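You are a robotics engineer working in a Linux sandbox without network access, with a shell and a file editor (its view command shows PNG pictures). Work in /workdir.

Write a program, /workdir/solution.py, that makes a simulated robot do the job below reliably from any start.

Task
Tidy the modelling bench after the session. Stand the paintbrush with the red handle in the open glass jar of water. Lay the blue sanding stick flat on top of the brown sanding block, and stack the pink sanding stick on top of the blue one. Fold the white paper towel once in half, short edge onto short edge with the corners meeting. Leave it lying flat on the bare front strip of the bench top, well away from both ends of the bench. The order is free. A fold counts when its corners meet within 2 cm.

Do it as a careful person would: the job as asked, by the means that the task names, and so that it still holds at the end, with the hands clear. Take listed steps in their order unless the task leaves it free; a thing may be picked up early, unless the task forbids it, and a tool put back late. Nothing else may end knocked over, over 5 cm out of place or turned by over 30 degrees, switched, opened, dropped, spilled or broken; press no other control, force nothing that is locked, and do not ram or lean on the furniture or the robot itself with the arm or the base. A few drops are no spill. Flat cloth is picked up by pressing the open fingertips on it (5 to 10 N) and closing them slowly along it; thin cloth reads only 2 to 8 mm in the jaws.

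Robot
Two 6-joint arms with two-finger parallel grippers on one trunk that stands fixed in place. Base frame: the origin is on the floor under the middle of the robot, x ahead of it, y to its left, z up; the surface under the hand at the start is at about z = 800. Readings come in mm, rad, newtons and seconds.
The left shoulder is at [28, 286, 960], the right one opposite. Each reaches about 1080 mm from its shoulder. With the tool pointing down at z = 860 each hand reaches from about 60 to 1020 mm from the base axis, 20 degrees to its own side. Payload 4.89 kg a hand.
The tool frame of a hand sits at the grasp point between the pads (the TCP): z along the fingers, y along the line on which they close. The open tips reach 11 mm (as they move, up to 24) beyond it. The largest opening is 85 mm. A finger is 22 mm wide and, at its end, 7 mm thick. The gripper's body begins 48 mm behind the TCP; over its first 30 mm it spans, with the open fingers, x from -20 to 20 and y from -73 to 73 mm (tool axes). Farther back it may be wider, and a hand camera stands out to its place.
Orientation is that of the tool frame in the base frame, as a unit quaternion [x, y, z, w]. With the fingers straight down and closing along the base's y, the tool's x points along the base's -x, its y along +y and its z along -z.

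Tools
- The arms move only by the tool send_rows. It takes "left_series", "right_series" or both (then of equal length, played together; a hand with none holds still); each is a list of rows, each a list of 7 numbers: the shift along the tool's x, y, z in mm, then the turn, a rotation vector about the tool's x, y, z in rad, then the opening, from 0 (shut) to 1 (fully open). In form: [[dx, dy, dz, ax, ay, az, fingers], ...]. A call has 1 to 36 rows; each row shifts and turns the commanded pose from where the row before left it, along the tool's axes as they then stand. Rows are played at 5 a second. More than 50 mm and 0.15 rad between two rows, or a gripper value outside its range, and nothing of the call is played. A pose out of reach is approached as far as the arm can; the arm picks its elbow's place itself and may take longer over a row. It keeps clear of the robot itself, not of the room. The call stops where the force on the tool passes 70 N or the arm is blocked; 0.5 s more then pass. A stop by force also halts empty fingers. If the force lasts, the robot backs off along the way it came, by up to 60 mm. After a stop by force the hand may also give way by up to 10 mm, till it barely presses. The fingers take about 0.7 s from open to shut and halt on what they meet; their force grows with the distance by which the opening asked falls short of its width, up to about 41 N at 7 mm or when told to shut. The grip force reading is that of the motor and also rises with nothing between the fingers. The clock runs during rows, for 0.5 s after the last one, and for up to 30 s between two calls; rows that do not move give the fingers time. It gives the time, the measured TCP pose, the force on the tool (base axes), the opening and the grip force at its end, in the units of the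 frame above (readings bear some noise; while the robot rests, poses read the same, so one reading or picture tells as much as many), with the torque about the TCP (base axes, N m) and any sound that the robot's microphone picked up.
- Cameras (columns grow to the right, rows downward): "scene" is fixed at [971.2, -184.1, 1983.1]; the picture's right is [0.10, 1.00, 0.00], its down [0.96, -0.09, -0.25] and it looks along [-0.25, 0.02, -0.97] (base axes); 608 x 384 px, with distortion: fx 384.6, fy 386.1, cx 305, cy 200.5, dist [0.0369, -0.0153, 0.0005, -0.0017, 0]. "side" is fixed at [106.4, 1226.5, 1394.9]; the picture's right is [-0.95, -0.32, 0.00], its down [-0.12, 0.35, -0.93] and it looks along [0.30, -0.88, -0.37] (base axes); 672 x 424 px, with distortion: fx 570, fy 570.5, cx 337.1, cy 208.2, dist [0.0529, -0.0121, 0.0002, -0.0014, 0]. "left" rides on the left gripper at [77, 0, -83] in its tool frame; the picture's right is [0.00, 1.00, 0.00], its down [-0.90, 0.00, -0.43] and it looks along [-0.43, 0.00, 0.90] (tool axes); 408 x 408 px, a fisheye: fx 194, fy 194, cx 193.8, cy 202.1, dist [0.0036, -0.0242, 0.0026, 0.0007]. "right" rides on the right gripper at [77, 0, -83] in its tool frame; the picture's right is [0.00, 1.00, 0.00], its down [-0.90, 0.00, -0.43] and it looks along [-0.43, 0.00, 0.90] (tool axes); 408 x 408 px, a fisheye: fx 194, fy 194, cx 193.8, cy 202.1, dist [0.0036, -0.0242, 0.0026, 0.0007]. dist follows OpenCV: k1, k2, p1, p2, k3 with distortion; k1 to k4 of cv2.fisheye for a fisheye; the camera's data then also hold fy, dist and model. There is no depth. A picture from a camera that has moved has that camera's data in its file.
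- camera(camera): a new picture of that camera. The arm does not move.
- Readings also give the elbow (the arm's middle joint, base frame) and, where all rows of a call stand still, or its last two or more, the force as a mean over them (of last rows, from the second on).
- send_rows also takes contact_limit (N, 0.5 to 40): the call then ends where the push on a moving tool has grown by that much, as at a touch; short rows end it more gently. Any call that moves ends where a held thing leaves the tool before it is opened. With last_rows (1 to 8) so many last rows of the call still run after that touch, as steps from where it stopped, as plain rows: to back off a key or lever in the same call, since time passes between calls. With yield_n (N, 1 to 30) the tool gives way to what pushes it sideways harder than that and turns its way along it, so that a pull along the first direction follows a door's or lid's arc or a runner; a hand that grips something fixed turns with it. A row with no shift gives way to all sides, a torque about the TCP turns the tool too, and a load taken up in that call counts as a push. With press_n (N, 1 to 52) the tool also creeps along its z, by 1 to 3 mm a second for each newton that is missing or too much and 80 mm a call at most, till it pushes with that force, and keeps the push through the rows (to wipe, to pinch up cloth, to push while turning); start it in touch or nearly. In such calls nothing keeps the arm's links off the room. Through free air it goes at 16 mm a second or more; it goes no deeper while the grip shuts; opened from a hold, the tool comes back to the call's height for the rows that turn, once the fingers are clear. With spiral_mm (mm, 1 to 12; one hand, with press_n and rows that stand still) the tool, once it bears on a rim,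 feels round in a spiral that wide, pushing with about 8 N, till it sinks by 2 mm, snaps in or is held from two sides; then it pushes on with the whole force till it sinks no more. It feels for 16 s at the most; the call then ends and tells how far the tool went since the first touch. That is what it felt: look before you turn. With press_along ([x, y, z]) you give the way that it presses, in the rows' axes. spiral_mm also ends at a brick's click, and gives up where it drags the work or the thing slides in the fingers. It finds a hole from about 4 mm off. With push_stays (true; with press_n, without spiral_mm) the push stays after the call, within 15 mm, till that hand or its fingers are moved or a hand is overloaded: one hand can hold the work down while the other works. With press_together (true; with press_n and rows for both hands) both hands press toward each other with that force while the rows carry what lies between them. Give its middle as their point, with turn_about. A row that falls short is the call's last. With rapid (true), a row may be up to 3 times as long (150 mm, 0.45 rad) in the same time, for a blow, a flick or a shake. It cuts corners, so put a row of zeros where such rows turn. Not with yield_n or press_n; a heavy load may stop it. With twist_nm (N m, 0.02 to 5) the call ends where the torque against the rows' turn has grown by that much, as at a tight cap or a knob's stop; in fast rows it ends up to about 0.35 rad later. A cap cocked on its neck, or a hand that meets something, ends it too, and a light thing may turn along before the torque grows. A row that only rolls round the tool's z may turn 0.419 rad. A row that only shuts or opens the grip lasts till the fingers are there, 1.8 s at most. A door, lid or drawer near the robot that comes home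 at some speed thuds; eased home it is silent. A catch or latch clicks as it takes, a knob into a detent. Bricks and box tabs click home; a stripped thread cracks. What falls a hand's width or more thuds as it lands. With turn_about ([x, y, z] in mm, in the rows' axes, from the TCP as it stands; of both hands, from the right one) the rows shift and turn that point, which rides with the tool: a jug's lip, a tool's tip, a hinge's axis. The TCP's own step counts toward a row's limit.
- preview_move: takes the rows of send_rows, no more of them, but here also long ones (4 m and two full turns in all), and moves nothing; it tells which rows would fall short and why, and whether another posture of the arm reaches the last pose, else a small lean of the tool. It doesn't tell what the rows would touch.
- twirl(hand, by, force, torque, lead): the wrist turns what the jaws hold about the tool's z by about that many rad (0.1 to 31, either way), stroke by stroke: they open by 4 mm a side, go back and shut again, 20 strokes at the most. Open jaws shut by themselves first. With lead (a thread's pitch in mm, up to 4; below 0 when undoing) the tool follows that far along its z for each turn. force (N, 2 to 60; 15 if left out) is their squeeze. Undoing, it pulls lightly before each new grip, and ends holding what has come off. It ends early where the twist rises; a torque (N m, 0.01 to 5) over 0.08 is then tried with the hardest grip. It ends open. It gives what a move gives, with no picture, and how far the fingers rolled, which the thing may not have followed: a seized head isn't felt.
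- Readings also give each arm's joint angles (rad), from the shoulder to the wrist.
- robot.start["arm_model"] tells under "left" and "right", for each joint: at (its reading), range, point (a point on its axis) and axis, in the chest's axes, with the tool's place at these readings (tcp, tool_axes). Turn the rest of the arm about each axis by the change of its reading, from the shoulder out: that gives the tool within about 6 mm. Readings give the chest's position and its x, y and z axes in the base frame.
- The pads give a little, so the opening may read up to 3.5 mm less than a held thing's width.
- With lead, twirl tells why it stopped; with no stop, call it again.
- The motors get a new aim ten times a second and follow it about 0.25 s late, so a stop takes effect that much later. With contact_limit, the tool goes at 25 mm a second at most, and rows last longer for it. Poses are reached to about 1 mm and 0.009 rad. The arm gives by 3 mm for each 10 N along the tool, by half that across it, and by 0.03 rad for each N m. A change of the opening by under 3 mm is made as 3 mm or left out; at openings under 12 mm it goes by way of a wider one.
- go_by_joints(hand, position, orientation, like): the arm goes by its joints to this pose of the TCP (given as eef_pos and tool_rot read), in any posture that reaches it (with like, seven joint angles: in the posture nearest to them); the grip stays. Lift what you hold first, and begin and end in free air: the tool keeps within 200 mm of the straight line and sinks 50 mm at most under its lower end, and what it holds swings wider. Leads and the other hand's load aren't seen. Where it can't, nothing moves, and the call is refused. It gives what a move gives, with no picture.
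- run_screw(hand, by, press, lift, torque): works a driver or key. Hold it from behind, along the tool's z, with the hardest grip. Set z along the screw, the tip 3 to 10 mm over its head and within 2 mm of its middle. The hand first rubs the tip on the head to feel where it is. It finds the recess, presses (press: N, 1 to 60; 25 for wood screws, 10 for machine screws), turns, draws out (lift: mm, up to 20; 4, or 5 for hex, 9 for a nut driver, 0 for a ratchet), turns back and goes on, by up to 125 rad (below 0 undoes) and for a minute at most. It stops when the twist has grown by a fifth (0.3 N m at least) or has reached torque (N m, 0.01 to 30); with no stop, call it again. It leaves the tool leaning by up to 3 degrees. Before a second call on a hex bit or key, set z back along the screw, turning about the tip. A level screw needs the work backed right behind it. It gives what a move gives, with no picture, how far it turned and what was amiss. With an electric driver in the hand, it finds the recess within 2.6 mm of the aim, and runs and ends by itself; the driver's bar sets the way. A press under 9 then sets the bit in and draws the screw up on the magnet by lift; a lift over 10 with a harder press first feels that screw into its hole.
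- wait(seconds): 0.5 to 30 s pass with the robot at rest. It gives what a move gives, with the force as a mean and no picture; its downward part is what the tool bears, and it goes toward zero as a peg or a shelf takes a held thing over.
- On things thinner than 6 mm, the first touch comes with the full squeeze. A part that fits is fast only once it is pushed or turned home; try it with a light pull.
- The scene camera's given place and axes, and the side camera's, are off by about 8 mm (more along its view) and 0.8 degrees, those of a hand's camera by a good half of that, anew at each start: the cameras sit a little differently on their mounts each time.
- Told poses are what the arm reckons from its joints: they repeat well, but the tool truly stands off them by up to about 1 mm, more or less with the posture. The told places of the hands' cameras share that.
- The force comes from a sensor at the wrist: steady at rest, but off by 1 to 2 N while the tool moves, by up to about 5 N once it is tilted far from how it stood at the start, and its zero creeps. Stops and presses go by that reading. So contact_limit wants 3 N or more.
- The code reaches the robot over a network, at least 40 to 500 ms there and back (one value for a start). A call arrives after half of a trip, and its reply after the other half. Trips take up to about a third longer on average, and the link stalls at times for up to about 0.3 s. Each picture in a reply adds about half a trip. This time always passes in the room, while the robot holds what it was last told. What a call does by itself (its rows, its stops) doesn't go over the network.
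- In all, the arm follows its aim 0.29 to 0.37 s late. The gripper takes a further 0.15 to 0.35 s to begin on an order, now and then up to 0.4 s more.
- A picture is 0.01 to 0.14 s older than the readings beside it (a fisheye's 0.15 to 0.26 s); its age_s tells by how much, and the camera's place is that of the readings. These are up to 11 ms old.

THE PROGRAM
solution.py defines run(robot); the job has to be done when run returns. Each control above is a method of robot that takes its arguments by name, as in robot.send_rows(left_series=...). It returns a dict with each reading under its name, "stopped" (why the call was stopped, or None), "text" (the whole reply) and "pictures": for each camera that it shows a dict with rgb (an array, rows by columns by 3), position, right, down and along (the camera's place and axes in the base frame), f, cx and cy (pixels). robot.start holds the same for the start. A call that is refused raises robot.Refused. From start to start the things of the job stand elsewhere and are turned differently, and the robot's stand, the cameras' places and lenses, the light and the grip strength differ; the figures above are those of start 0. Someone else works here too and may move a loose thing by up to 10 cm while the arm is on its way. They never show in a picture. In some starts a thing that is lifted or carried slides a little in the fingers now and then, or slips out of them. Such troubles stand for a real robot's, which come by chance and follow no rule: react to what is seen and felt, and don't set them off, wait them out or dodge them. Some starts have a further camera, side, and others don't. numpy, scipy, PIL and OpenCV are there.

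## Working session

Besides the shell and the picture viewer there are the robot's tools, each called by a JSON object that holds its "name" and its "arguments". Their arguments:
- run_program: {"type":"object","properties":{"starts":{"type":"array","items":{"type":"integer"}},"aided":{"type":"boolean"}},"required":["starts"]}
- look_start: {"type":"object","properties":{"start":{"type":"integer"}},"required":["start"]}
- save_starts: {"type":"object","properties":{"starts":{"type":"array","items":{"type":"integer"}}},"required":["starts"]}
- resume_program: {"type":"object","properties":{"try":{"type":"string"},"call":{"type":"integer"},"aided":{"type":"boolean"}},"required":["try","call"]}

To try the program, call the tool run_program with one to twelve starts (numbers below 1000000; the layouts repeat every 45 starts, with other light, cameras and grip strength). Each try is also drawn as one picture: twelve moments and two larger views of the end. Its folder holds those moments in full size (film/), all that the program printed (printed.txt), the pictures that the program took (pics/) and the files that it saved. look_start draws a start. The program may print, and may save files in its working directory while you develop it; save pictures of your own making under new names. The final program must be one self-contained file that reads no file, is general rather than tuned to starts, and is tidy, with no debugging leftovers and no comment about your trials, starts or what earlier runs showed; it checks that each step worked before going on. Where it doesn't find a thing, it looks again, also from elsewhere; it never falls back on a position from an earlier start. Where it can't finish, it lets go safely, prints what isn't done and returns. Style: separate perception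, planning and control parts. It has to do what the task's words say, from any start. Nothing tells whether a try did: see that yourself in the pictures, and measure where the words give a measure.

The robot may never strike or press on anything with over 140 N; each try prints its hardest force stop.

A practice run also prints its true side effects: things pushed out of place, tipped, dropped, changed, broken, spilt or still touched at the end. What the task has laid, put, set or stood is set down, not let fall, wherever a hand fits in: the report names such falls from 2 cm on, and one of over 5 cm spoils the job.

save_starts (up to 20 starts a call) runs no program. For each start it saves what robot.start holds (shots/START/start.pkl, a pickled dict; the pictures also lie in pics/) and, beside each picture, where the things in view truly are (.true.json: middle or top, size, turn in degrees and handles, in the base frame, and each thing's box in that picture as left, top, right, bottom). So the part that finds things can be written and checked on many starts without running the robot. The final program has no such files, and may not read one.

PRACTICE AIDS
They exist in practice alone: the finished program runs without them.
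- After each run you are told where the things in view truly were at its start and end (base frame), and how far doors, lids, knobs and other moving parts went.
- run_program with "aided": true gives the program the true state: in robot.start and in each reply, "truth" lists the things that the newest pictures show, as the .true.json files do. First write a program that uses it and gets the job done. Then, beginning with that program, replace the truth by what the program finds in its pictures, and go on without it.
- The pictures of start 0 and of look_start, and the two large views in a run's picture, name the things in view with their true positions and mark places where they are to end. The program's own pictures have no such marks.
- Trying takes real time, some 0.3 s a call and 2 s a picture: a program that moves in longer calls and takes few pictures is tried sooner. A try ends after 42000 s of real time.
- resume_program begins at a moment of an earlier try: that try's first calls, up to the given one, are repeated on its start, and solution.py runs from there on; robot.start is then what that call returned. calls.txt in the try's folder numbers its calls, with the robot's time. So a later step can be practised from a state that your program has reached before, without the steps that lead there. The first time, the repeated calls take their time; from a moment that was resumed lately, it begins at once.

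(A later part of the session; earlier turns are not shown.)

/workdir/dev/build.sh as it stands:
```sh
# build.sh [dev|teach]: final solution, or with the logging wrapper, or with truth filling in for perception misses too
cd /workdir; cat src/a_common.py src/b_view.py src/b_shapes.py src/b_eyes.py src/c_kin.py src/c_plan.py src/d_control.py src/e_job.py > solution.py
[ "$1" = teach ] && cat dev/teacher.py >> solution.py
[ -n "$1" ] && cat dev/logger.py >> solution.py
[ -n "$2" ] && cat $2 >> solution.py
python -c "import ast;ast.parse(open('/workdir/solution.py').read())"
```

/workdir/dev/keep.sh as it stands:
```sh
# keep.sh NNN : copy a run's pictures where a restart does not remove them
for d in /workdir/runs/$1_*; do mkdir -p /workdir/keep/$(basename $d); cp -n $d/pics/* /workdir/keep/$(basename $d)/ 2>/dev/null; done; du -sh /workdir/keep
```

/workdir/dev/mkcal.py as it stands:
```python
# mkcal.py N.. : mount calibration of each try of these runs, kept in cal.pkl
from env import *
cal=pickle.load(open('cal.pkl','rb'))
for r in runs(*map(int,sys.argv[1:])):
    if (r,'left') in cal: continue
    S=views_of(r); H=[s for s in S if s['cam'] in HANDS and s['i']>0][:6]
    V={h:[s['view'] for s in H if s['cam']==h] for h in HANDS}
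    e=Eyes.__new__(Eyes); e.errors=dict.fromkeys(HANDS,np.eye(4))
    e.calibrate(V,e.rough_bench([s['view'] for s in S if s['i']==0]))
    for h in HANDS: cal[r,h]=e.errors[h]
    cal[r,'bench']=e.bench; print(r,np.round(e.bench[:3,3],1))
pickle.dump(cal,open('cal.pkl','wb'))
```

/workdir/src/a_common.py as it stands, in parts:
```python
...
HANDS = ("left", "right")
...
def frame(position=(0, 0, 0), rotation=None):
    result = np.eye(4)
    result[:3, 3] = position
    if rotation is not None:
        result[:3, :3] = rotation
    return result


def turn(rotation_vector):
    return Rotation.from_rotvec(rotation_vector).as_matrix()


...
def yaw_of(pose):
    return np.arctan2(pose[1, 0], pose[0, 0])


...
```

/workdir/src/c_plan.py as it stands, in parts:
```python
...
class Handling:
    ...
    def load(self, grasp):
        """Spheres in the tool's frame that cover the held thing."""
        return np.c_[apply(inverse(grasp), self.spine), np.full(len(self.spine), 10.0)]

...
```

{"name": "run_program", "arguments": {"starts": [1071,1072,1073,1074,1075], "aided": true}}

```text
start 1071: the program ran to its end; ended at 368 s after 171 calls; force stops 0; side effects: none; picture: runs/022_start1071/film.png
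truly, at the start (base frame, mm): wide brush middle [611.0, -269.0, 804.0], turned -152.0 degrees; rinse jar middle [614.0, -488.0, 837.0], turned 48.0 degrees; medium sanding stick middle [498.0, 251.0, 804.0], turned 155.0 degrees; coarse sanding block middle [940.0, -224.0, 817.0], turned 137.0 degrees; fine sanding stick middle [490.0, 338.0, 804.0], turned 20.0 degrees; paper towel middle [570.0, -50.0, 801.0], its own corners [[436.0, -136.0, 803.0], [714.0, -119.0, 804.0], [705.0, 36.0, 800.0], [426.0, 19.0, 803.0]], 100% lying open; bench front top [545.0, -100.0, 800.0], turned -90.0 degrees; twin booster model middle [803.0, -3.0, 818.0], turned -126.0 degrees; curled sandpaper middle [860.0, -27.0, 804.0], its own corners [[860.0, 2.0, 802.0], [834.0, -38.0, 802.0], [861.0, -55.0, 802.0], [887.0, -15.0, 802.0]], 100% lying open; black clamp handle middle [825.0, 255.0, 807.0], turned to -0.0 degrees (shut 0.0, open 40.0); unpainted model wing middle [750.0, 325.0, 802.0], turned -95.0 degrees; cutting mat middle [872.0, -49.0, 801.0], turned -90.0 degrees
truly, at the end (base frame, mm): wide brush middle [639.0, -490.0, 883.0], turned 176.0 degrees; rinse jar middle [614.0, -488.0, 837.0], turned 48.0 degrees; medium sanding stick middle [940.0, -222.0, 836.0], turned 136.0 degrees; coarse sanding block middle [940.0, -224.0, 817.0], turned 137.0 degrees; fine sanding stick middle [941.0, -222.0, 844.0], turned -43.0 degrees; paper towel middle [568.0, -50.0, 801.0], its own corners [[506.0, -131.0, 804.0], [503.0, -125.0, 800.0], [505.0, 30.0, 800.0], [500.0, 24.0, 804.0]], 48% lying open; bench front top [545.0, -100.0, 800.0], turned -90.0 degrees; paint shaker plug middle [550.0, 753.0, 880.0], turned 0.0 degrees; reflector lamp plug middle [665.0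, 753.0, 880.0], turned 0.0 degrees; paint shaker cord middle [666.0, 654.0, 807.0]; stirring stick middle [715.0, 420.0, 801.0], turned -87.0 degrees; vice screw bar middle [395.0, -890.0, 846.0], turned to 0.0 degrees (shut 0.0, open 200.0); vice jaw middle [482.0, -890.0, 850.0], slid to 0.0 (shut 0.0, open 80.0); reflector lamp cord middle [708.0, 710.0, 809.0]
truly, parts that move: black clamp handle turns from 0 (shut) to 40 (open) degrees: -0 at the start, -0 to -0 on the way, -0 at the end; booth fan switch turns from -13 (shut) to 13 (open) degrees: -13 at the start, -13 to -13 on the way, -13 at the end; booth light switch turns from -13 (shut) to 13 (open) degrees: -13 at the start, -13 to -13 on the way, -13 at the end; daylight lamp switch turns from -13 (shut) to 13 (open) degrees: 13 at the start, 13 to 13 on the way, 13 at the end; shaker switch turns from -13 (shut) to 13 (open) degrees: -13 at the start, -13 to -13 on the way, -13 at the end; vice screw bar turns from 0 (shut) to 200 (open) degrees: 0 at the start, 0 to 0 on the way, 0 at the end; vice jaw slides from 0 (shut) to 80 (open) mm: 0 at the start, 0 to 0 on the way, 0 at the end
drop blue [ 598 -229  913] call 27
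Setback: the held thing left the tool
   at call 26
drop pink [597  35 897] call 66
Setback: the held thing left the tool
   at call 65
drop brush [ 596 -407  998] call 130
Setback: the held thing left the tool
   at call 129
The bench is tidy.
real 1393 cpu 36

start 1072: the program ran to its end; ended at 391 s after 174 calls; force stops 0; side effects: none; picture: runs/022_start1072/film.png
truly, at the start (base frame, mm): wide brush middle [413.0, -458.0, 804.0], turned -145.0 degrees; rinse jar middle [535.0, -328.0, 837.0], turned -109.0 degrees; medium sanding stick middle [615.0, 431.0, 804.0], turned 95.0 degrees; coarse sanding block middle [762.0, -145.0, 817.0], turned -6.0 degrees; fine sanding stick middle [522.0, 447.0, 804.0], turned -149.0 degrees; paper towel middle [520.0, 0.0, 801.0], its own corners [[386.0, -86.0, 803.0], [664.0, -69.0, 804.0], [655.0, 86.0, 800.0], [376.0, 69.0, 803.0]], 100% lying open; bench front top [495.0, -50.0, 800.0], turned -90.0 degrees; twin booster model middle [753.0, 46.0, 818.0], turned -126.0 degrees; unpainted model wing middle [700.0, 375.0, 802.0], turned -95.0 degrees; black clamp handle middle [775.0, 305.0, 807.0], turned to -0.0 degrees (shut 0.0, open 40.0); display base middle [730.0, -325.0, 810.0], turned -90.0 degrees; spring clamp middle [787.0, 317.0, 807.0], turned -52.0 degrees; flat sandpaper middle [806.0, 301.0, 800.0], its own corners [[779.0, 316.0, 800.0], [801.0, 271.0, 800.0], [832.0, 286.0, 800.0], [810.0, 331.0, 800.0]], 100% lying open; curled sandpaper middle [810.0, 23.0, 804.0], its own corners [[810.0, 52.0, 802.0], [784.0, 12.0, 802.0], [811.0, -6.0, 802.0], [837.0, 35.0, 802.0]], 100% lying open
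truly, at the end (base frame, mm): wide brush middle [560.0, -332.0, 883.0], turned 168.0 degrees; rinse jar middle [535.0, -328.0, 837.0], turned -109.0 degrees; medium sanding stick middle [761.0, -145.0, 836.0], turned -6.0 degrees; coarse sanding block middle [762.0, -145.0, 817.0], turned -6.0 degrees; fine sanding stick middle [761.0, -144.0, 844.0], turned 174.0 degrees; paper towel middle [515.0, -1.0, 801.0], its own corners [[453.0, -82.0, 804.0], [450.0, -78.0, 800.0], [449.0, 77.0, 800.0], [447.0, 73.0, 804.0]], 48% lying open; bench front top [495.0, -50.0, 800.0], turned -90.0 degrees; stirring stick middle [665.0, 470.0, 801.0], turned -87.0 degrees; paint shaker cord middle [616.0, 704.0, 807.0]; vice jaw middle [432.0, -840.0, 850.0], slid to 0.0 (shut 0.0, open 80.0); vice screw bar middle [345.0, -840.0, 846.0], turned to 0.0 degrees (shut 0.0, open 200.0); reflector lamp plug middle [615.0, 803.0, 880.0], turned 0.0 degrees; coarse sanding stick middle [725.0, 520.0, 804.0], turned -93.0 degrees; unpainted model wing middle [700.0, 375.0, 802.0], turned -95.0 degrees; shaker switch middle [748.0, 566.0, 832.0], turned to -13.0 degrees (shut -13.0, open 13.0); booth fan switch middle [754.0, -536.0, 831.0], turned to -13.0 degrees (shut -13.0, open 13.0)
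truly, parts that move: black clamp handle turns from 0 (shut) to 40 (open) degrees: -0 at the start, -0 to -0 on the way, -0 at the end; booth fan switch turns from -13 (shut) to 13 (open) degrees: -13 at the start, -13 to -13 on the way, -13 at the end; booth light switch turns from -13 (shut) to 13 (open) degrees: -13 at the start, -13 to -13 on the way, -13 at the end; vice jaw slides from 0 (shut) to 80 (open) mm: 0 at the start, 0 to 0 on the way, 0 at the end; vice screw bar turns from 0 (shut) to 200 (open) degrees: 0 at the start, 0 to 0 on the way, 0 at the end; shaker switch turns from -13 (shut) to 13 (open) degrees: -13 at the start, -13 to -13 on the way, -13 at the end
drop blue [544 131 894] call 27
Setback: the held thing left the tool
   at call 26
drop pink [543 236 886] call 68
Setback: the held thing left the tool
   at call 67
drop brush [ 460 -415  921] call 131
Setback: the held thing left the tool
   at call 130
The bench is tidy.
real 1438 cpu 36

start 1073: the program ran to its end; ended at 376 s after 173 calls; force stops 0; side effects: none; picture: runs/022_start1073/film.png
truly, at the start (base frame, mm): wide brush middle [582.0, -467.0, 804.0], turned -110.0 degrees; rinse jar middle [689.0, -409.0, 837.0], turned -87.0 degrees; medium sanding stick middle [702.0, 245.0, 804.0], turned 105.0 degrees; coarse sanding block middle [821.0, -239.0, 817.0], turned -10.0 degrees; fine sanding stick middle [553.0, 446.0, 804.0], turned -27.0 degrees; paper towel middle [620.0, -50.0, 801.0], its own corners [[486.0, -136.0, 803.0], [764.0, -119.0, 804.0], [755.0, 36.0, 800.0], [476.0, 18.0, 803.0]], 100% lying open; bench front top [595.0, -100.0, 800.0], turned -90.0 degrees
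truly, at the end (base frame, mm): wide brush middle [714.0, -409.0, 883.0], turned 180.0 degrees; rinse jar middle [689.0, -409.0, 837.0], turned -87.0 degrees; medium sanding stick middle [821.0, -238.0, 836.0], turned 170.0 degrees; coarse sanding block middle [821.0, -239.0, 817.0], turned -10.0 degrees; fine sanding stick middle [820.0, -239.0, 844.0], turned 170.0 degrees; paper towel middle [605.0, 0.0, 802.0], its own corners [[545.0, -83.0, 804.0], [543.0, -75.0, 800.0], [544.0, 80.0, 800.0], [535.0, 72.0, 804.0]], 46% lying open; bench front top [595.0, -100.0, 800.0], turned -90.0 degrees; paint shaker cord middle [716.0, 654.0, 807.0]; vice screw bar middle [445.0, -890.0, 846.0], turned to 0.0 degrees (shut 0.0, open 200.0)
truly, parts that move: black clamp handle turns from 0 (shut) to 40 (open) degrees: -0 at the start, -0 to -0 on the way, -0 at the end; booth fan switch turns from -13 (shut) to 13 (open) degrees: -13 at the start, -13 to -13 on the way, -13 at the end; booth light switch turns from -13 (shut) to 13 (open) degrees: -13 at the start, -13 to -13 on the way, -13 at the end; vice screw bar turns from 0 (shut) to 200 (open) degrees: 0 at the start, 0 to 0 on the way, 0 at the end; vice jaw slides from 0 (shut) to 80 (open) mm: 0 at the start, 0 to 0 on the way, 0 at the end; shaker switch turns from -13 (shut) to 13 (open) degrees: -13 at the start, -13 to -13 on the way, -13 at the end
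drop blue [ 643 -121  910] call 27
Setback: the held thing left the tool
   at call 26
drop pink [642 119 856] call 67
Setback: the held thing left the tool
   at call 66
drop brush [ 632 -434  953] call 130
Setback: the held thing left the tool
   at call 129
The bench is tidy.
real 1456 cpu 36

start 1074: the program ran to its end; ended at 358 s after 187 calls; force stops 0; side effects: none; picture: runs/022_start1074/film.png
truly, at the start (base frame, mm): wide brush middle [435.0, -584.0, 804.0], turned 61.0 degrees; rinse jar middle [578.0, -400.0, 837.0], turned 112.0 degrees; medium sanding stick middle [485.0, 429.0, 804.0], turned -170.0 degrees; coarse sanding block middle [872.0, -245.0, 817.0], turned 5.0 degrees; fine sanding stick middle [485.0, 181.0, 804.0], turned -115.0 degrees; paper towel middle [570.0, -50.0, 801.0], its own corners [[436.0, -136.0, 803.0], [714.0, -119.0, 804.0], [705.0, 36.0, 800.0], [426.0, 19.0, 803.0]], 100% lying open; bench front top [545.0, -100.0, 800.0], turned -90.0 degrees; display base middle [780.0, -375.0, 810.0], turned -90.0 degrees; round brush middle [801.0, -494.0, 804.0], turned 4.0 degrees; fine brush middle [810.0, -527.0, 804.0], turned 7.0 degrees; booth fan switch middle [803.0, -586.0, 831.0], turned to -13.0 degrees (shut -13.0, open 13.0); booth light switch middle [803.0, -614.0, 831.0], turned to -13.0 degrees (shut -13.0, open 13.0); twin booster model middle [803.0, -4.0, 818.0], turned -126.0 degrees
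truly, at the end (base frame, mm): wide brush middle [603.0, -399.0, 883.0], turned -179.0 degrees; rinse jar middle [578.0, -400.0, 837.0], turned 112.0 degrees; medium sanding stick middle [871.0, -246.0, 836.0], turned -174.0 degrees; coarse sanding block middle [872.0, -245.0, 817.0], turned 6.0 degrees; fine sanding stick middle [870.0, -246.0, 844.0], turned 6.0 degrees; paper towel middle [569.0, -52.0, 802.0], its own corners [[507.0, -132.0, 804.0], [503.0, -127.0, 800.0], [505.0, 28.0, 800.0], [504.0, 23.0, 804.0]], 49% lying open; bench front top [545.0, -100.0, 800.0], turned -90.0 degrees; paint shaker plug middle [550.0, 753.0, 880.0], turned 0.0 degrees; reflector lamp plug middle [665.0, 753.0, 880.0], turned 0.0 degrees; paint shaker cord middle [666.0, 654.0, 807.0]; stirring stick middle [715.0, 420.0, 801.0], turned -87.0 degrees; vice screw bar middle [395.0, -890.0, 846.0], turned to 0.0 degrees (shut 0.0, open 200.0); vice jaw middle [482.0, -890.0, 850.0], slid to 0.0 (shut 0.0, open 80.0); reflector lamp cord middle [708.0, 709.0, 809.0]
truly, parts that move: booth fan switch turns from -13 (shut) to 13 (open) degrees: -13 at the start, -13 to -13 on the way, -13 at the end; booth light switch turns from -13 (shut) to 13 (open) degrees: -13 at the start, -13 to -13 on the way, -13 at the end; black clamp handle turns from 0 (shut) to 40 (open) degrees: -0 at the start, -0 to -0 on the way, -0 at the end; shaker switch turns from -13 (shut) to 13 (open) degrees: -13 at the start, -13 to -13 on the way, -13 at the end; shaker jar holder turns from -50 (shut) to 50 (open) degrees: 0 at the start, 0 to 0 on the way, 0 at the end; vice screw bar turns from 0 (shut) to 200 (open) degrees: 0 at the start, 0 to 0 on the way, 0 at the end; vice jaw slides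 from 0 (shut) to 80 (open) mm: 0 at the start, 0 to 0 on the way, 0 at the end
drop blue [595 403 856] call 27
Setback: the held thing left the tool
   at call 26
drop pink [ 594 -186  911] call 84
Setback: the held thing left the tool
   at call 83
drop brush [ 532 -605  958] call 146
Setback: the held thing left the tool
   at call 145
The bench is tidy.
real 1373 cpu 35

start 1075: the program ran to its end; ended at 406 s after 191 calls; force stops 0; side effects: none; picture: runs/022_start1075/film.png
truly, at the start (base frame, mm): wide brush middle [505.0, -353.0, 804.0], turned 107.0 degrees; rinse jar middle [595.0, -233.0, 837.0], turned -125.0 degrees; medium sanding stick middle [594.0, 362.0, 804.0], turned -51.0 degrees; coarse sanding block middle [794.0, -196.0, 817.0], turned 95.0 degrees; fine sanding stick middle [421.0, 339.0, 804.0], turned 165.0 degrees; paper towel middle [520.0, 0.0, 801.0], its own corners [[386.0, -86.0, 803.0], [664.0, -69.0, 804.0], [655.0, 86.0, 800.0], [376.0, 69.0, 803.0]], 100% lying open; bench front top [495.0, -50.0, 800.0], turned -90.0 degrees; display base middle [730.0, -325.0, 810.0], turned -90.0 degrees
truly, at the end (base frame, mm): wide brush middle [619.0, -225.0, 883.0], turned -162.0 degrees; rinse jar middle [595.0, -233.0, 837.0], turned -125.0 degrees; medium sanding stick middle [795.0, -195.0, 836.0], turned -85.0 degrees; coarse sanding block middle [794.0, -197.0, 817.0], turned 95.0 degrees; fine sanding stick middle [796.0, -195.0, 844.0], turned 95.0 degrees; paper towel middle [516.0, -1.0, 801.0], its own corners [[454.0, -82.0, 804.0], [448.0, -77.0, 800.0], [451.0, 78.0, 800.0], [450.0, 73.0, 804.0]], 50% lying open; bench front top [495.0, -50.0, 800.0], turned -90.0 degrees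; stirring stick middle [665.0, 470.0, 801.0], turned -87.0 degrees; paint shaker cord middle [616.0, 704.0, 807.0]; vice jaw middle [432.0, -840.0, 850.0], slid to 0.0 (shut 0.0, open 80.0); vice screw bar middle [345.0, -840.0, 846.0], turned to 0.0 degrees (shut 0.0, open 200.0); coarse sanding stick middle [725.0, 520.0, 804.0], turned -93.0 degrees; unpainted model wing middle [700.0, 375.0, 802.0], turned -95.0 degrees; shaker switch middle [748.0, 566.0, 832.0], turned to -13.0 degrees (shut -13.0, open 13.0); booth fan switch middle [754.0, -536.0, 831.0], turned to -13.0 degrees (shut -13.0, open 13.0); reflector lamp cord middle [658.0, 759.0, 809.0]
truly, parts that move: black clamp handle turns from 0 (shut) to 40 (open) degrees: -0 at the start, -0 to -0 on the way, -0 at the end; booth fan switch turns from -13 (shut) to 13 (open) degrees: -13 at the start, -13 to -13 on the way, -13 at the end; booth light switch turns from -13 (shut) to 13 (open) degrees: -13 at the start, -13 to -13 on the way, -13 at the end; vice jaw slides from 0 (shut) to 80 (open) mm: 0 at the start, 0 to 0 on the way, 0 at the end; vice screw bar turns from 0 (shut) to 200 (open) degrees: 0 at the start, 0 to 0 on the way, 0 at the end; shaker switch turns from -13 (shut) to 13 (open) degrees: -13 at the start, -13 to -13 on the way, -13 at the end
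drop blue [ 619 -174  918] call 27
Setback: the held thing left the tool
   at call 26
drop pink [545 253 872] call 67
Setback: the held thing left the tool
   at call 66
drop brush [ 544 -265  999] call 131
Setback: the held thing left the tool
   at call 130
The bench is tidy.
real 1600 cpu 37
```

```bash
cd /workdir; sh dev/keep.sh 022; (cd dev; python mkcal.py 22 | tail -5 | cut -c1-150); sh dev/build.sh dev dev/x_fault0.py
```

```text
376M	/workdir/keep
022_start1071 [545.9 -99.4 800. ]
022_start1072 [494.  -49.7 800. ]
022_start1073 [ 594.4 -100.1  800. ]
022_start1074 [ 545.3 -100.5  800. ]
022_start1075 [495.2 -49.8 800. ]
```

{"name": "run_program", "arguments": {"starts": [1068,1069,1076,1077,1078], "aided": true}}

```text
start 1068: the program ran to its end; ended at 412 s after 197 calls; force stops 0; side effects: none; picture: runs/023_start1068/film.png
truly, at the start (base frame, mm): wide brush middle [321.0, -373.0, 804.0], turned -93.0 degrees; rinse jar middle [517.0, -266.0, 837.0], turned 75.0 degrees; medium sanding stick middle [454.0, 448.0, 804.0], turned -71.0 degrees; coarse sanding block middle [755.0, -193.0, 817.0], turned 168.0 degrees; fine sanding stick middle [343.0, 90.0, 804.0], turned -84.0 degrees; paper towel middle [470.0, -50.0, 801.0], its own corners [[336.0, -136.0, 803.0], [614.0, -119.0, 804.0], [605.0, 36.0, 800.0], [326.0, 19.0, 803.0]], 100% lying open; bench front top [445.0, -100.0, 800.0], turned -90.0 degrees; twin booster model middle [703.0, -4.0, 818.0], turned -126.0 degrees; display base middle [680.0, -375.0, 810.0], turned -90.0 degrees; round brush middle [701.0, -494.0, 804.0], turned 4.0 degrees; fine brush middle [710.0, -527.0, 804.0], turned 7.0 degrees; booth fan switch middle [703.0, -586.0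, 831.0], turned to -13.0 degrees (shut -13.0, open 13.0); curled sandpaper middle [760.0, -27.0, 804.0], its own corners [[760.0, 2.0, 802.0], [734.0, -38.0, 802.0], [761.0, -56.0, 802.0], [787.0, -15.0, 802.0]], 100% lying open; black clamp handle middle [725.0, 255.0, 807.0], turned to -0.0 degrees (shut 0.0, open 40.0)
truly, at the end (base frame, mm): wide brush middle [542.0, -268.0, 883.0], turned 176.0 degrees; rinse jar middle [517.0, -266.0, 837.0], turned 75.0 degrees; medium sanding stick middle [755.0, -192.0, 836.0], turned 168.0 degrees; coarse sanding block middle [755.0, -193.0, 817.0], turned 169.0 degrees; fine sanding stick middle [755.0, -191.0, 844.0], turned 168.0 degrees; paper towel middle [465.0, -51.0, 802.0], its own corners [[403.0, -132.0, 804.0], [402.0, -129.0, 800.0], [398.0, 26.0, 800.0], [398.0, 23.0, 804.0]], 47% lying open; bench front top [445.0, -100.0, 800.0], turned -90.0 degrees; paint shaker plug middle [450.0, 753.0, 880.0], turned 0.0 degrees; reflector lamp plug middle [565.0, 753.0, 880.0], turned 0.0 degrees; paint shaker cord middle [566.0, 654.0, 807.0]; stirring stick middle [615.0, 420.0, 801.0], turned -87.0 degrees; shaker switch middle [698.0, 516.0, 832.0], turned to -13.0 degrees (shut -13.0, open 13.0); reflector lamp cord middle [608.0, 709.0, 809.0]; coarse sanding stick middle [675.0, 470.0, 804.0], turned -93.0 degrees; round brush middle [701.0, -494.0, 804.0], turned 4.0 degrees; fine brush middle [710.0, -527.0, 804.0], turned 7.0 degrees
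truly, parts that move: booth fan switch turns from -13 (shut) to 13 (open) degrees: -13 at the start, -13 to -13 on the way, -13 at the end; black clamp handle turns from 0 (shut) to 40 (open) degrees: -0 at the start, -0 to -0 on the way, -0 at the end; booth light switch turns from -13 (shut) to 13 (open) degrees: -13 at the start, -13 to -13 on the way, -13 at the end; shaker switch turns from -13 (shut) to 13 (open) degrees: -13 at the start, -13 to -13 on the way, -13 at the end; shaker jar holder turns from -50 (shut) to 50 (open) degrees: 0 at the start, 0 to 0 on the way, 0 at the end; vice jaw slides from 0 (shut) to 80 (open) mm: 0 at the start, 0 to 0 on the way, 0 at the end; vice screw bar turns from 0 (shut) to 200 (open) degrees: 0 at the start, 0 to 0 on the way, 0 at the end
shift blue [ 57 -43]; shift pink [-24  25]; shift block [15 58]; shift towel [82 43]; shift brush [-36  59]; shift jar [ 16 -86]; 
Setback: the blue sanding stick is not where it was
   at call 15
Setback: the sanding block is not where it was
   at call 33
Setback: the pink sanding stick is not where it was
   at call 67
Setback: the paper towel is not where it was
   at call 102
Setback: the red brush is not where it was
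   at call 128
Setback: the jar is not where it was
   at call 148
The bench is tidy.
real 1263 cpu 42

start 1069: the program ran to its end; ended at 623 s after 250 calls; force stops 0; side effects: none; picture: runs/023_start1069/film.png
truly, at the start (base frame, mm): wide brush middle [469.0, -388.0, 804.0], turned 156.0 degrees; rinse jar middle [593.0, -197.0, 837.0], turned -20.0 degrees; medium sanding stick middle [596.0, 252.0, 804.0], turned 93.0 degrees; coarse sanding block middle [807.0, -191.0, 817.0], turned -164.0 degrees; fine sanding stick middle [509.0, 436.0, 804.0], turned -57.0 degrees; paper towel middle [570.0, 0.0, 801.0], its own corners [[436.0, -86.0, 803.0], [714.0, -69.0, 804.0], [705.0, 86.0, 800.0], [426.0, 69.0, 803.0]], 100% lying open; bench front top [545.0, -50.0, 800.0], turned -90.0 degrees; display base middle [780.0, -325.0, 810.0], turned -90.0 degrees
truly, at the end (base frame, mm): wide brush middle [616.0, -187.0, 883.0], turned -158.0 degrees; rinse jar middle [593.0, -197.0, 837.0], turned -20.0 degrees; medium sanding stick middle [807.0, -190.0, 836.0], turned 16.0 degrees; coarse sanding block middle [808.0, -191.0, 817.0], turned -164.0 degrees; fine sanding stick middle [808.0, -191.0, 844.0], turned -164.0 degrees; paper towel middle [570.0, 0.0, 801.0], its own corners [[436.0, -86.0, 803.0], [714.0, -69.0, 804.0], [705.0, 86.0, 800.0], [426.0, 69.0, 803.0]], 100% lying open; bench front top [545.0, -50.0, 800.0], turned -90.0 degrees; vice screw bar middle [395.0, -840.0, 846.0], turned to 0.0 degrees (shut 0.0, open 200.0); vice jaw middle [482.0, -840.0, 850.0], slid to 0.0 (shut 0.0, open 80.0); paint shaker cord middle [666.0, 704.0, 807.0]; stirring stick middle [715.0, 470.0, 801.0], turned -87.0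 degrees
truly, parts that move: black clamp handle turns from 0 (shut) to 40 (open) degrees: -0 at the start, -0 to -0 on the way, -0 at the end; booth fan switch turns from -13 (shut) to 13 (open) degrees: -13 at the start, -13 to -13 on the way, -13 at the end; booth light switch turns from -13 (shut) to 13 (open) degrees: -13 at the start, -13 to -13 on the way, -13 at the end; vice screw bar turns from 0 (shut) to 200 (open) degrees: 0 at the start, 0 to 0 on the way, 0 at the end; vice jaw slides from 0 (shut) to 80 (open) mm: 0 at the start, 0 to 0 on the way, 0 at the end; shaker switch turns from -13 (shut) to 13 (open) degrees: -13 at the start, -13 to -13 on the way, -13 at the end; shaker jar holder turns from -50 (shut) to 50 (open) degrees: 0 at the start, 0 to 0 on the way, 0 at the end
shift blue [ -7 -24]; shift pink [-7 74]; shift block [-46  12]; shift towel [ -4 -29]; shift brush [16 77]; shift jar [-97   7]; 
Setback: the blue sanding stick is not where it was
   at call 15
Setback: the sanding block is not where it was
   at call 35
Setback: the pink sanding stick is not where it was
   at call 69
Setback: the paper towel is not where it was
   at call 119
Setback: the left hand fell short
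   at call 125
Setback: the left hand fell short
   at call 126
Setback: the left hand fell short
   at call 132
Setback: the left hand fell short
   at call 133
Setback: the left hand fell short
   at call 139
Setback: the left hand fell short
   at call 140
Setback: the left hand fell short
   at call 146
Setback: the left hand fell short
   at call 147
Setback: the red brush is not where it was
   at call 150
Setback: the jar is not where it was
   at call 170
Setback: the left hand fell short
   at call 214
Setback: the left hand fell short
   at call 215
Setback: the left hand fell short
   at call 221
Setback: the left hand fell short
   at call 222
Setback: the left hand fell short
   at call 228
Setback: the left hand fell short
   at call 229
Setback: the left hand fell short
   at call 235
Setback: the left hand fell short
   at call 236
Setback: the left hand fell short
   at call 242
Setback: the left hand fell short
   at call 243
Not done: folding the paper towel
real 1639 cpu 56

start 1076: the program ran to its end; ended at 513 s after 217 calls; force stops 0; side effects: none; picture: runs/023_start1076/film.png
truly, at the start (base frame, mm): wide brush middle [665.0, -425.0, 804.0], turned -140.0 degrees; rinse jar middle [509.0, -315.0, 837.0], turned -99.0 degrees; medium sanding stick middle [639.0, 434.0, 804.0], turned 90.0 degrees; coarse sanding block middle [988.0, -186.0, 817.0], turned -18.0 degrees; fine sanding stick middle [524.0, 385.0, 804.0], turned 22.0 degrees; paper towel middle [620.0, 0.0, 801.0], its own corners [[486.0, -86.0, 803.0], [764.0, -69.0, 804.0], [755.0, 86.0, 800.0], [476.0, 69.0, 803.0]], 100% lying open; bench front top [595.0, -50.0, 800.0], turned -90.0 degrees; display base middle [830.0, -325.0, 810.0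], turned -90.0 degrees; round brush middle [851.0, -444.0, 804.0], turned 4.0 degrees; booth fan switch middle [854.0, -536.0, 831.0], turned to -13.0 degrees (shut -13.0, open 13.0); fine brush middle [860.0, -477.0, 804.0], turned 7.0 degrees; booth light switch middle [854.0, -564.0, 831.0], turned to -13.0 degrees (shut -13.0, open 13.0); twin booster model middle [853.0, 47.0, 818.0], turned -126.0 degrees
truly, at the end (base frame, mm): wide brush middle [531.0, -329.0, 883.0], turned 147.0 degrees; rinse jar middle [509.0, -315.0, 837.0], turned -100.0 degrees; medium sanding stick middle [987.0, -184.0, 836.0], turned -18.0 degrees; coarse sanding block middle [988.0, -186.0, 817.0], turned -18.0 degrees; fine sanding stick middle [988.0, -183.0, 844.0], turned -18.0 degrees; paper towel middle [605.0, 0.0, 801.0], its own corners [[540.0, -77.0, 804.0], [535.0, -75.0, 800.0], [541.0, 80.0, 800.0], [542.0, 78.0, 804.0]], 49% lying open; bench front top [595.0, -50.0, 800.0], turned -90.0 degrees; paint shaker plug middle [600.0, 803.0, 880.0], turned 0.0 degrees; vice screw bar middle [445.0, -840.0, 846.0], turned to 0.0 degrees (shut 0.0, open 200.0); vice jaw middle [532.0, -840.0, 850.0], slid to 0.0 (shut 0.0, open 80.0)
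truly, parts that move: booth fan switch turns from -13 (shut) to 13 (open) degrees: -13 at the start, -13 to -13 on the way, -13 at the end; booth light switch turns from -13 (shut) to 13 (open) degrees: -13 at the start, -13 to -13 on the way, -13 at the end; black clamp handle turns from 0 (shut) to 40 (open) degrees: -0 at the start, -0 to -0 on the way, -0 at the end; vice screw bar turns from 0 (shut) to 200 (open) degrees: 0 at the start, 0 to 0 on the way, 0 at the end; shaker switch turns from -13 (shut) to 13 (open) degrees: -13 at the start, -13 to -13 on the way, -13 at the end; vice jaw slides from 0 (shut) to 80 (open) mm: 0 at the start, 0 to 0 on the way, 0 at the end; shaker jar holder turns from -50 (shut) to 50 (open) degrees: 0 at the start, 0 to 0 on the way, 0 at the end; daylight lamp switch turns from -13 (shut) to 13 (open) degrees: 13 at the start, 13 to 13 on the way, 13 at the end
shift blue [-20  58]; shift pink [-27 -19]; shift block [-83  54]; shift towel [-86  11]; shift brush [-73  10]; shift jar [-25 -32]; 
Setback: the blue sanding stick is not where it was
   at call 15
Setback: the sanding block is not where it was
   at call 51
Setback: the pink sanding stick is not where it was
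   at call 84
Setback: the paper towel is not where it was
   at call 118
Setback: the red brush is not where it was
   at call 144
Setback: the jar is not where it was
   at call 164
The bench is tidy.
real 1602 cpu 42

start 1077: the program ran to its end; ended at 477 s after 198 calls; force stops 0; side effects: none; picture: runs/023_start1077/film.png
truly, at the start (base frame, mm): wide brush middle [597.0, -575.0, 804.0], turned 175.0 degrees; rinse jar middle [642.0, -435.0, 837.0], turned 169.0 degrees; medium sanding stick middle [626.0, 317.0, 804.0], turned 2.0 degrees; coarse sanding block middle [823.0, -177.0, 817.0], turned 167.0 degrees; fine sanding stick middle [473.0, 178.0, 804.0], turned -99.0 degrees; paper towel middle [620.0, -50.0, 801.0], its own corners [[486.0, -136.0, 803.0], [764.0, -119.0, 804.0], [755.0, 36.0, 800.0], [476.0, 19.0, 803.0]], 100% lying open; bench front top [595.0, -100.0, 800.0], turned -90.0 degrees; round brush middle [851.0, -494.0, 804.0], turned 4.0 degrees; fine brush middle [860.0, -527.0, 804.0], turned 7.0 degrees; display base middle [830.0, -375.0, 810.0], turned -90.0 degrees
truly, at the end (base frame, mm): wide brush middle [667.0, -437.0, 883.0], turned 179.0 degrees; rinse jar middle [642.0, -435.0, 837.0], turned 169.0 degrees; medium sanding stick middle [824.0, -177.0, 836.0], turned -14.0 degrees; coarse sanding block middle [823.0, -177.0, 817.0], turned 167.0 degrees; fine sanding stick middle [825.0, -178.0, 844.0], turned -14.0 degrees; paper towel middle [606.0, -1.0, 801.0], its own corners [[544.0, -80.0, 804.0], [542.0, -79.0, 800.0], [540.0, 76.0, 800.0], [541.0, 75.0, 804.0]], 47% lying open; bench front top [595.0, -100.0, 800.0], turned -90.0 degrees; vice screw bar middle [445.0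, -890.0, 846.0], turned to 0.0 degrees (shut 0.0, open 200.0)
truly, parts that move: black clamp handle turns from 0 (shut) to 40 (open) degrees: -0 at the start, -0 to -0 on the way, -0 at the end; booth fan switch turns from -13 (shut) to 13 (open) degrees: -13 at the start, -13 to -13 on the way, -13 at the end; booth light switch turns from -13 (shut) to 13 (open) degrees: -13 at the start, -13 to -13 on the way, -13 at the end; vice screw bar turns from 0 (shut) to 200 (open) degrees: 0 at the start, 0 to 0 on the way, 0 at the end; shaker switch turns from -13 (shut) to 13 (open) degrees: -13 at the start, -13 to -13 on the way, -13 at the end; vice jaw slides from 0 (shut) to 80 (open) mm: 0 at the start, 0 to 0 on the way, 0 at the end; turntable plate turns from 0 (shut) to 360 (open) degrees: 0 at the start, 0 to 0 on the way, 0 at the end
shift blue [96 12]; shift pink [-72 -57]; shift block [  3 -27]; shift towel [-93 -10]; shift brush [-74   3]; shift jar [ 53 -26]; 
Setback: the blue sanding stick is not where it was
   at call 15
Setback: the sanding block is not where it was
   at call 34
Setback: the pink sanding stick is not where it was
   at call 67
Setback: the paper towel is not where it was
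   at call 101
Setback: the red brush is not where it was
   at call 127
Setback: the jar is not where it was
   at call 147
The bench is tidy.
real 1626 cpu 42

start 1078: the program ran to its end; ended at 593 s after 232 calls; force stops 0; side effects: none; picture: runs/023_start1078/film.png
truly, at the start (base frame, mm): wide brush middle [488.0, -499.0, 804.0], turned 120.0 degrees; rinse jar middle [612.0, -393.0, 837.0], turned -133.0 degrees; medium sanding stick middle [665.0, 379.0, 804.0], turned -45.0 degrees; coarse sanding block middle [859.0, -151.0, 817.0], turned 169.0 degrees; fine sanding stick middle [516.0, 423.0, 804.0], turned 108.0 degrees; paper towel middle [620.0, 0.0, 801.0], its own corners [[486.0, -86.0, 803.0], [764.0, -69.0, 804.0], [755.0, 86.0, 800.0], [476.0, 68.0, 803.0]], 100% lying open; bench front top [595.0, -50.0, 800.0], turned -90.0 degrees; display base middle [830.0, -325.0, 810.0], turned -90.0 degrees; round brush middle [851.0, -444.0, 804.0], turned 4.0 degrees; booth fan switch middle [854.0, -536.0, 831.0], turned to -13.0 degrees (shut -13.0, open 13.0); fine brush middle [860.0, -477.0, 804.0], turned 7.0 degrees; booth light switch middle [854.0, -564.0, 831.0], turned to -13.0 degrees (shut -13.0, open 13.0); twin booster model middle [853.0, 46.0, 818.0], turned -126.0 degrees
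truly, at the end (base frame, mm): wide brush middle [637.0, -393.0, 883.0], turned -176.0 degrees; rinse jar middle [612.0, -393.0, 837.0], turned -133.0 degrees; medium sanding stick middle [863.0, -153.0, 836.0], turned -10.0 degrees; coarse sanding block middle [859.0, -151.0, 817.0], turned 169.0 degrees; fine sanding stick middle [851.0, -150.0, 844.0], turned -10.0 degrees; paper towel middle [601.0, -3.0, 802.0], its own corners [[541.0, -84.0, 804.0], [537.0, -79.0, 800.0], [535.0, 76.0, 800.0], [533.0, 70.0, 804.0]], 47% lying open; bench front top [595.0, -50.0, 800.0], turned -90.0 degrees; paint shaker plug middle [600.0, 803.0, 880.0], turned 0.0 degrees; vice screw bar middle [445.0, -840.0, 846.0], turned to 0.0 degrees (shut 0.0, open 200.0); vice jaw middle [532.0, -840.0, 850.0], slid to 0.0 (shut 0.0, open 80.0); paint shaker cord middle [716.0, 704.0, 807.0]
truly, parts that move: booth fan switch turns from -13 (shut) to 13 (open) degrees: -13 at the start, -13 to -13 on the way, -13 at the end; booth light switch turns from -13 (shut) to 13 (open) degrees: -13 at the start, -13 to -13 on the way, -13 at the end; black clamp handle turns from 0 (shut) to 40 (open) degrees: -0 at the start, -0 to -0 on the way, -0 at the end; vice screw bar turns from 0 (shut) to 200 (open) degrees: 0 at the start, 0 to 0 on the way, 0 at the end; vice jaw slides from 0 (shut) to 80 (open) mm: 0 at the start, 0 to 0 on the way, 0 at the end; shaker switch turns from -13 (shut) to 13 (open) degrees: -13 at the start, -13 to -13 on the way, -13 at the end
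shift blue [-38  36]; shift pink [-61 -16]; shift block [-46 -59]; shift towel [63 29]; shift brush [-33 -54]; shift jar [80  5]; 
Setback: the blue sanding stick is not where it was
   at call 15
Setback: the sanding block is not where it was
   at call 51
Setback: the pink sanding stick is not where it was
   at call 101
Setback: the paper towel is not where it was
   at call 137
Setback: the red brush is not where it was
   at call 163
Setback: the jar is not where it was
   at call 183
The bench is tidy.
real 1822 cpu 46
```

```bash
cd /workdir; sh dev/keep.sh 023; cd dev; python mkcal.py 23 >/dev/null; python - <<'E'
import pickle,numpy as np
exec(open('../src/a_common.py').read())
L=pickle.load(open('../runs/023_start1069/log.pkl','rb'))
for i in range(116,129):
    n,kw,r=L[i]
    if n=='camera': print(i,kw); continue
    o=[]
    for h in HANDS:
        if h+'_series' in kw:
            j=max(k for k in range(i) if L[k][0]!='camera'); P=frame(L[j][2][h+'_eef_pos'],Rotation.from_quat(L[j][2][h+'_tool_rot']).as_matrix())
            for row in kw[h+'_series']: P=P@frame(row[:3],turn(row[3:6]))
            o.append(f"{h} n{len(kw[h+'_series'])} goal {np.round(P[:3,3])} yaw {yaw_of(P):.2f} got {np.round(r[h+'_eef_pos'])} J{np.round(r[h+'_joint angles'],2)} F{np.round(r[h+'_wrist_force'],1)}")
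    print(i,r['time_s'],r['stopped'],*o,sep='\n    ')
print(np.array(L[0][2]['arm_model']['left']['range']))
E
sed -n '125,127p' ../runs/023_start1069/calls.txt | cut -c1-300
```

```text
473M	/workdir/keep
116 {'camera': 'right'}
117
    278.3
    None
    left n25 goal [559.  32. 954.] yaw 1.63 got [559.  32. 954.] J[ 0.44  0.38  0.    1.6   1.98  1.57 -1.06] F[ 0.1 -0.6  1.2]
    right n25 goal [566. -91. 954.] yaw -1.51 got [566. -91. 955.] J[ 0.35  0.32  0.    1.69  2.01  1.57 -1.28] F[0.5 0.  0.1]
118 {'camera': 'left'}
119 {'camera': 'right'}
120
    283.8
    None
    left n17 goal [ 400.  520. 1070.] yaw -2.84 got [ 402.  520. 1070.] J[-0.67 -0.39  0.    2.06  1.68  1.57 -0.37] F[-0.2 -0.3  0. ]
121
    286.8
    None
    right n10 goal [587.  18. 994.] yaw -2.34 got [587.  18. 993.] J[ 0.5   0.48  0.    1.36  1.83  1.58 -0.3 ] F[ 0.5 -0.1 -0.2]
122 {'camera': 'right'}
123
    292.1
    None
    right n19 goal [576. -24. 994.] yaw 1.82 got [576. -24. 993.] J[0.44 0.39 0.   1.49 1.88 1.57 1.77] F[0.1 0.  0.2]
124 {'camera': 'right'}
125
    298.6
    None
    left n17 goal [564.  61. 954.] yaw 1.63 got [566.  74. 962.] J[ 0.32  0.28  0.    1.76  2.14  1.43 -1.18] F[-6.4 47.5 10.7]
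126
    302.9
    None
    left n17 goal [ 400.  520. 1070.] yaw -2.84 got [ 403.  483. 1141.] J[-0.46 -0.39  0.    1.9   1.54  1.73 -0.16] F[-0.3 -0.4  0.5]
127
    304.9
    None
    left n5 goal [ 400.  520. 1070.] yaw -2.84 got [ 400.  520. 1070.] J[-0.67 -0.39  0.    2.07  1.68  1.57 -0.37] F[-0.3 -0.4  0.4]
128
    309.7
    None
    right n19 goal [587.  18. 994.] yaw -2.34 got [587.  17. 993.] J[ 0.5   0.47  0.    1.36  1.84  1.57 -0.31] F[ 0.1 -0.6  0.2]
[[-2.96706  2.96706]
 [-1.65806  1.95477]
 [ 0.       0.     ]
 [ 0.03491  2.86234]
 [-1.15192  4.76475]
 [-2.96706  2.96706]
 [-3.05433  3.05433]]
125 298.6 s send_rows
126 302.9 s send_rows
127 304.9 s send_rows
```

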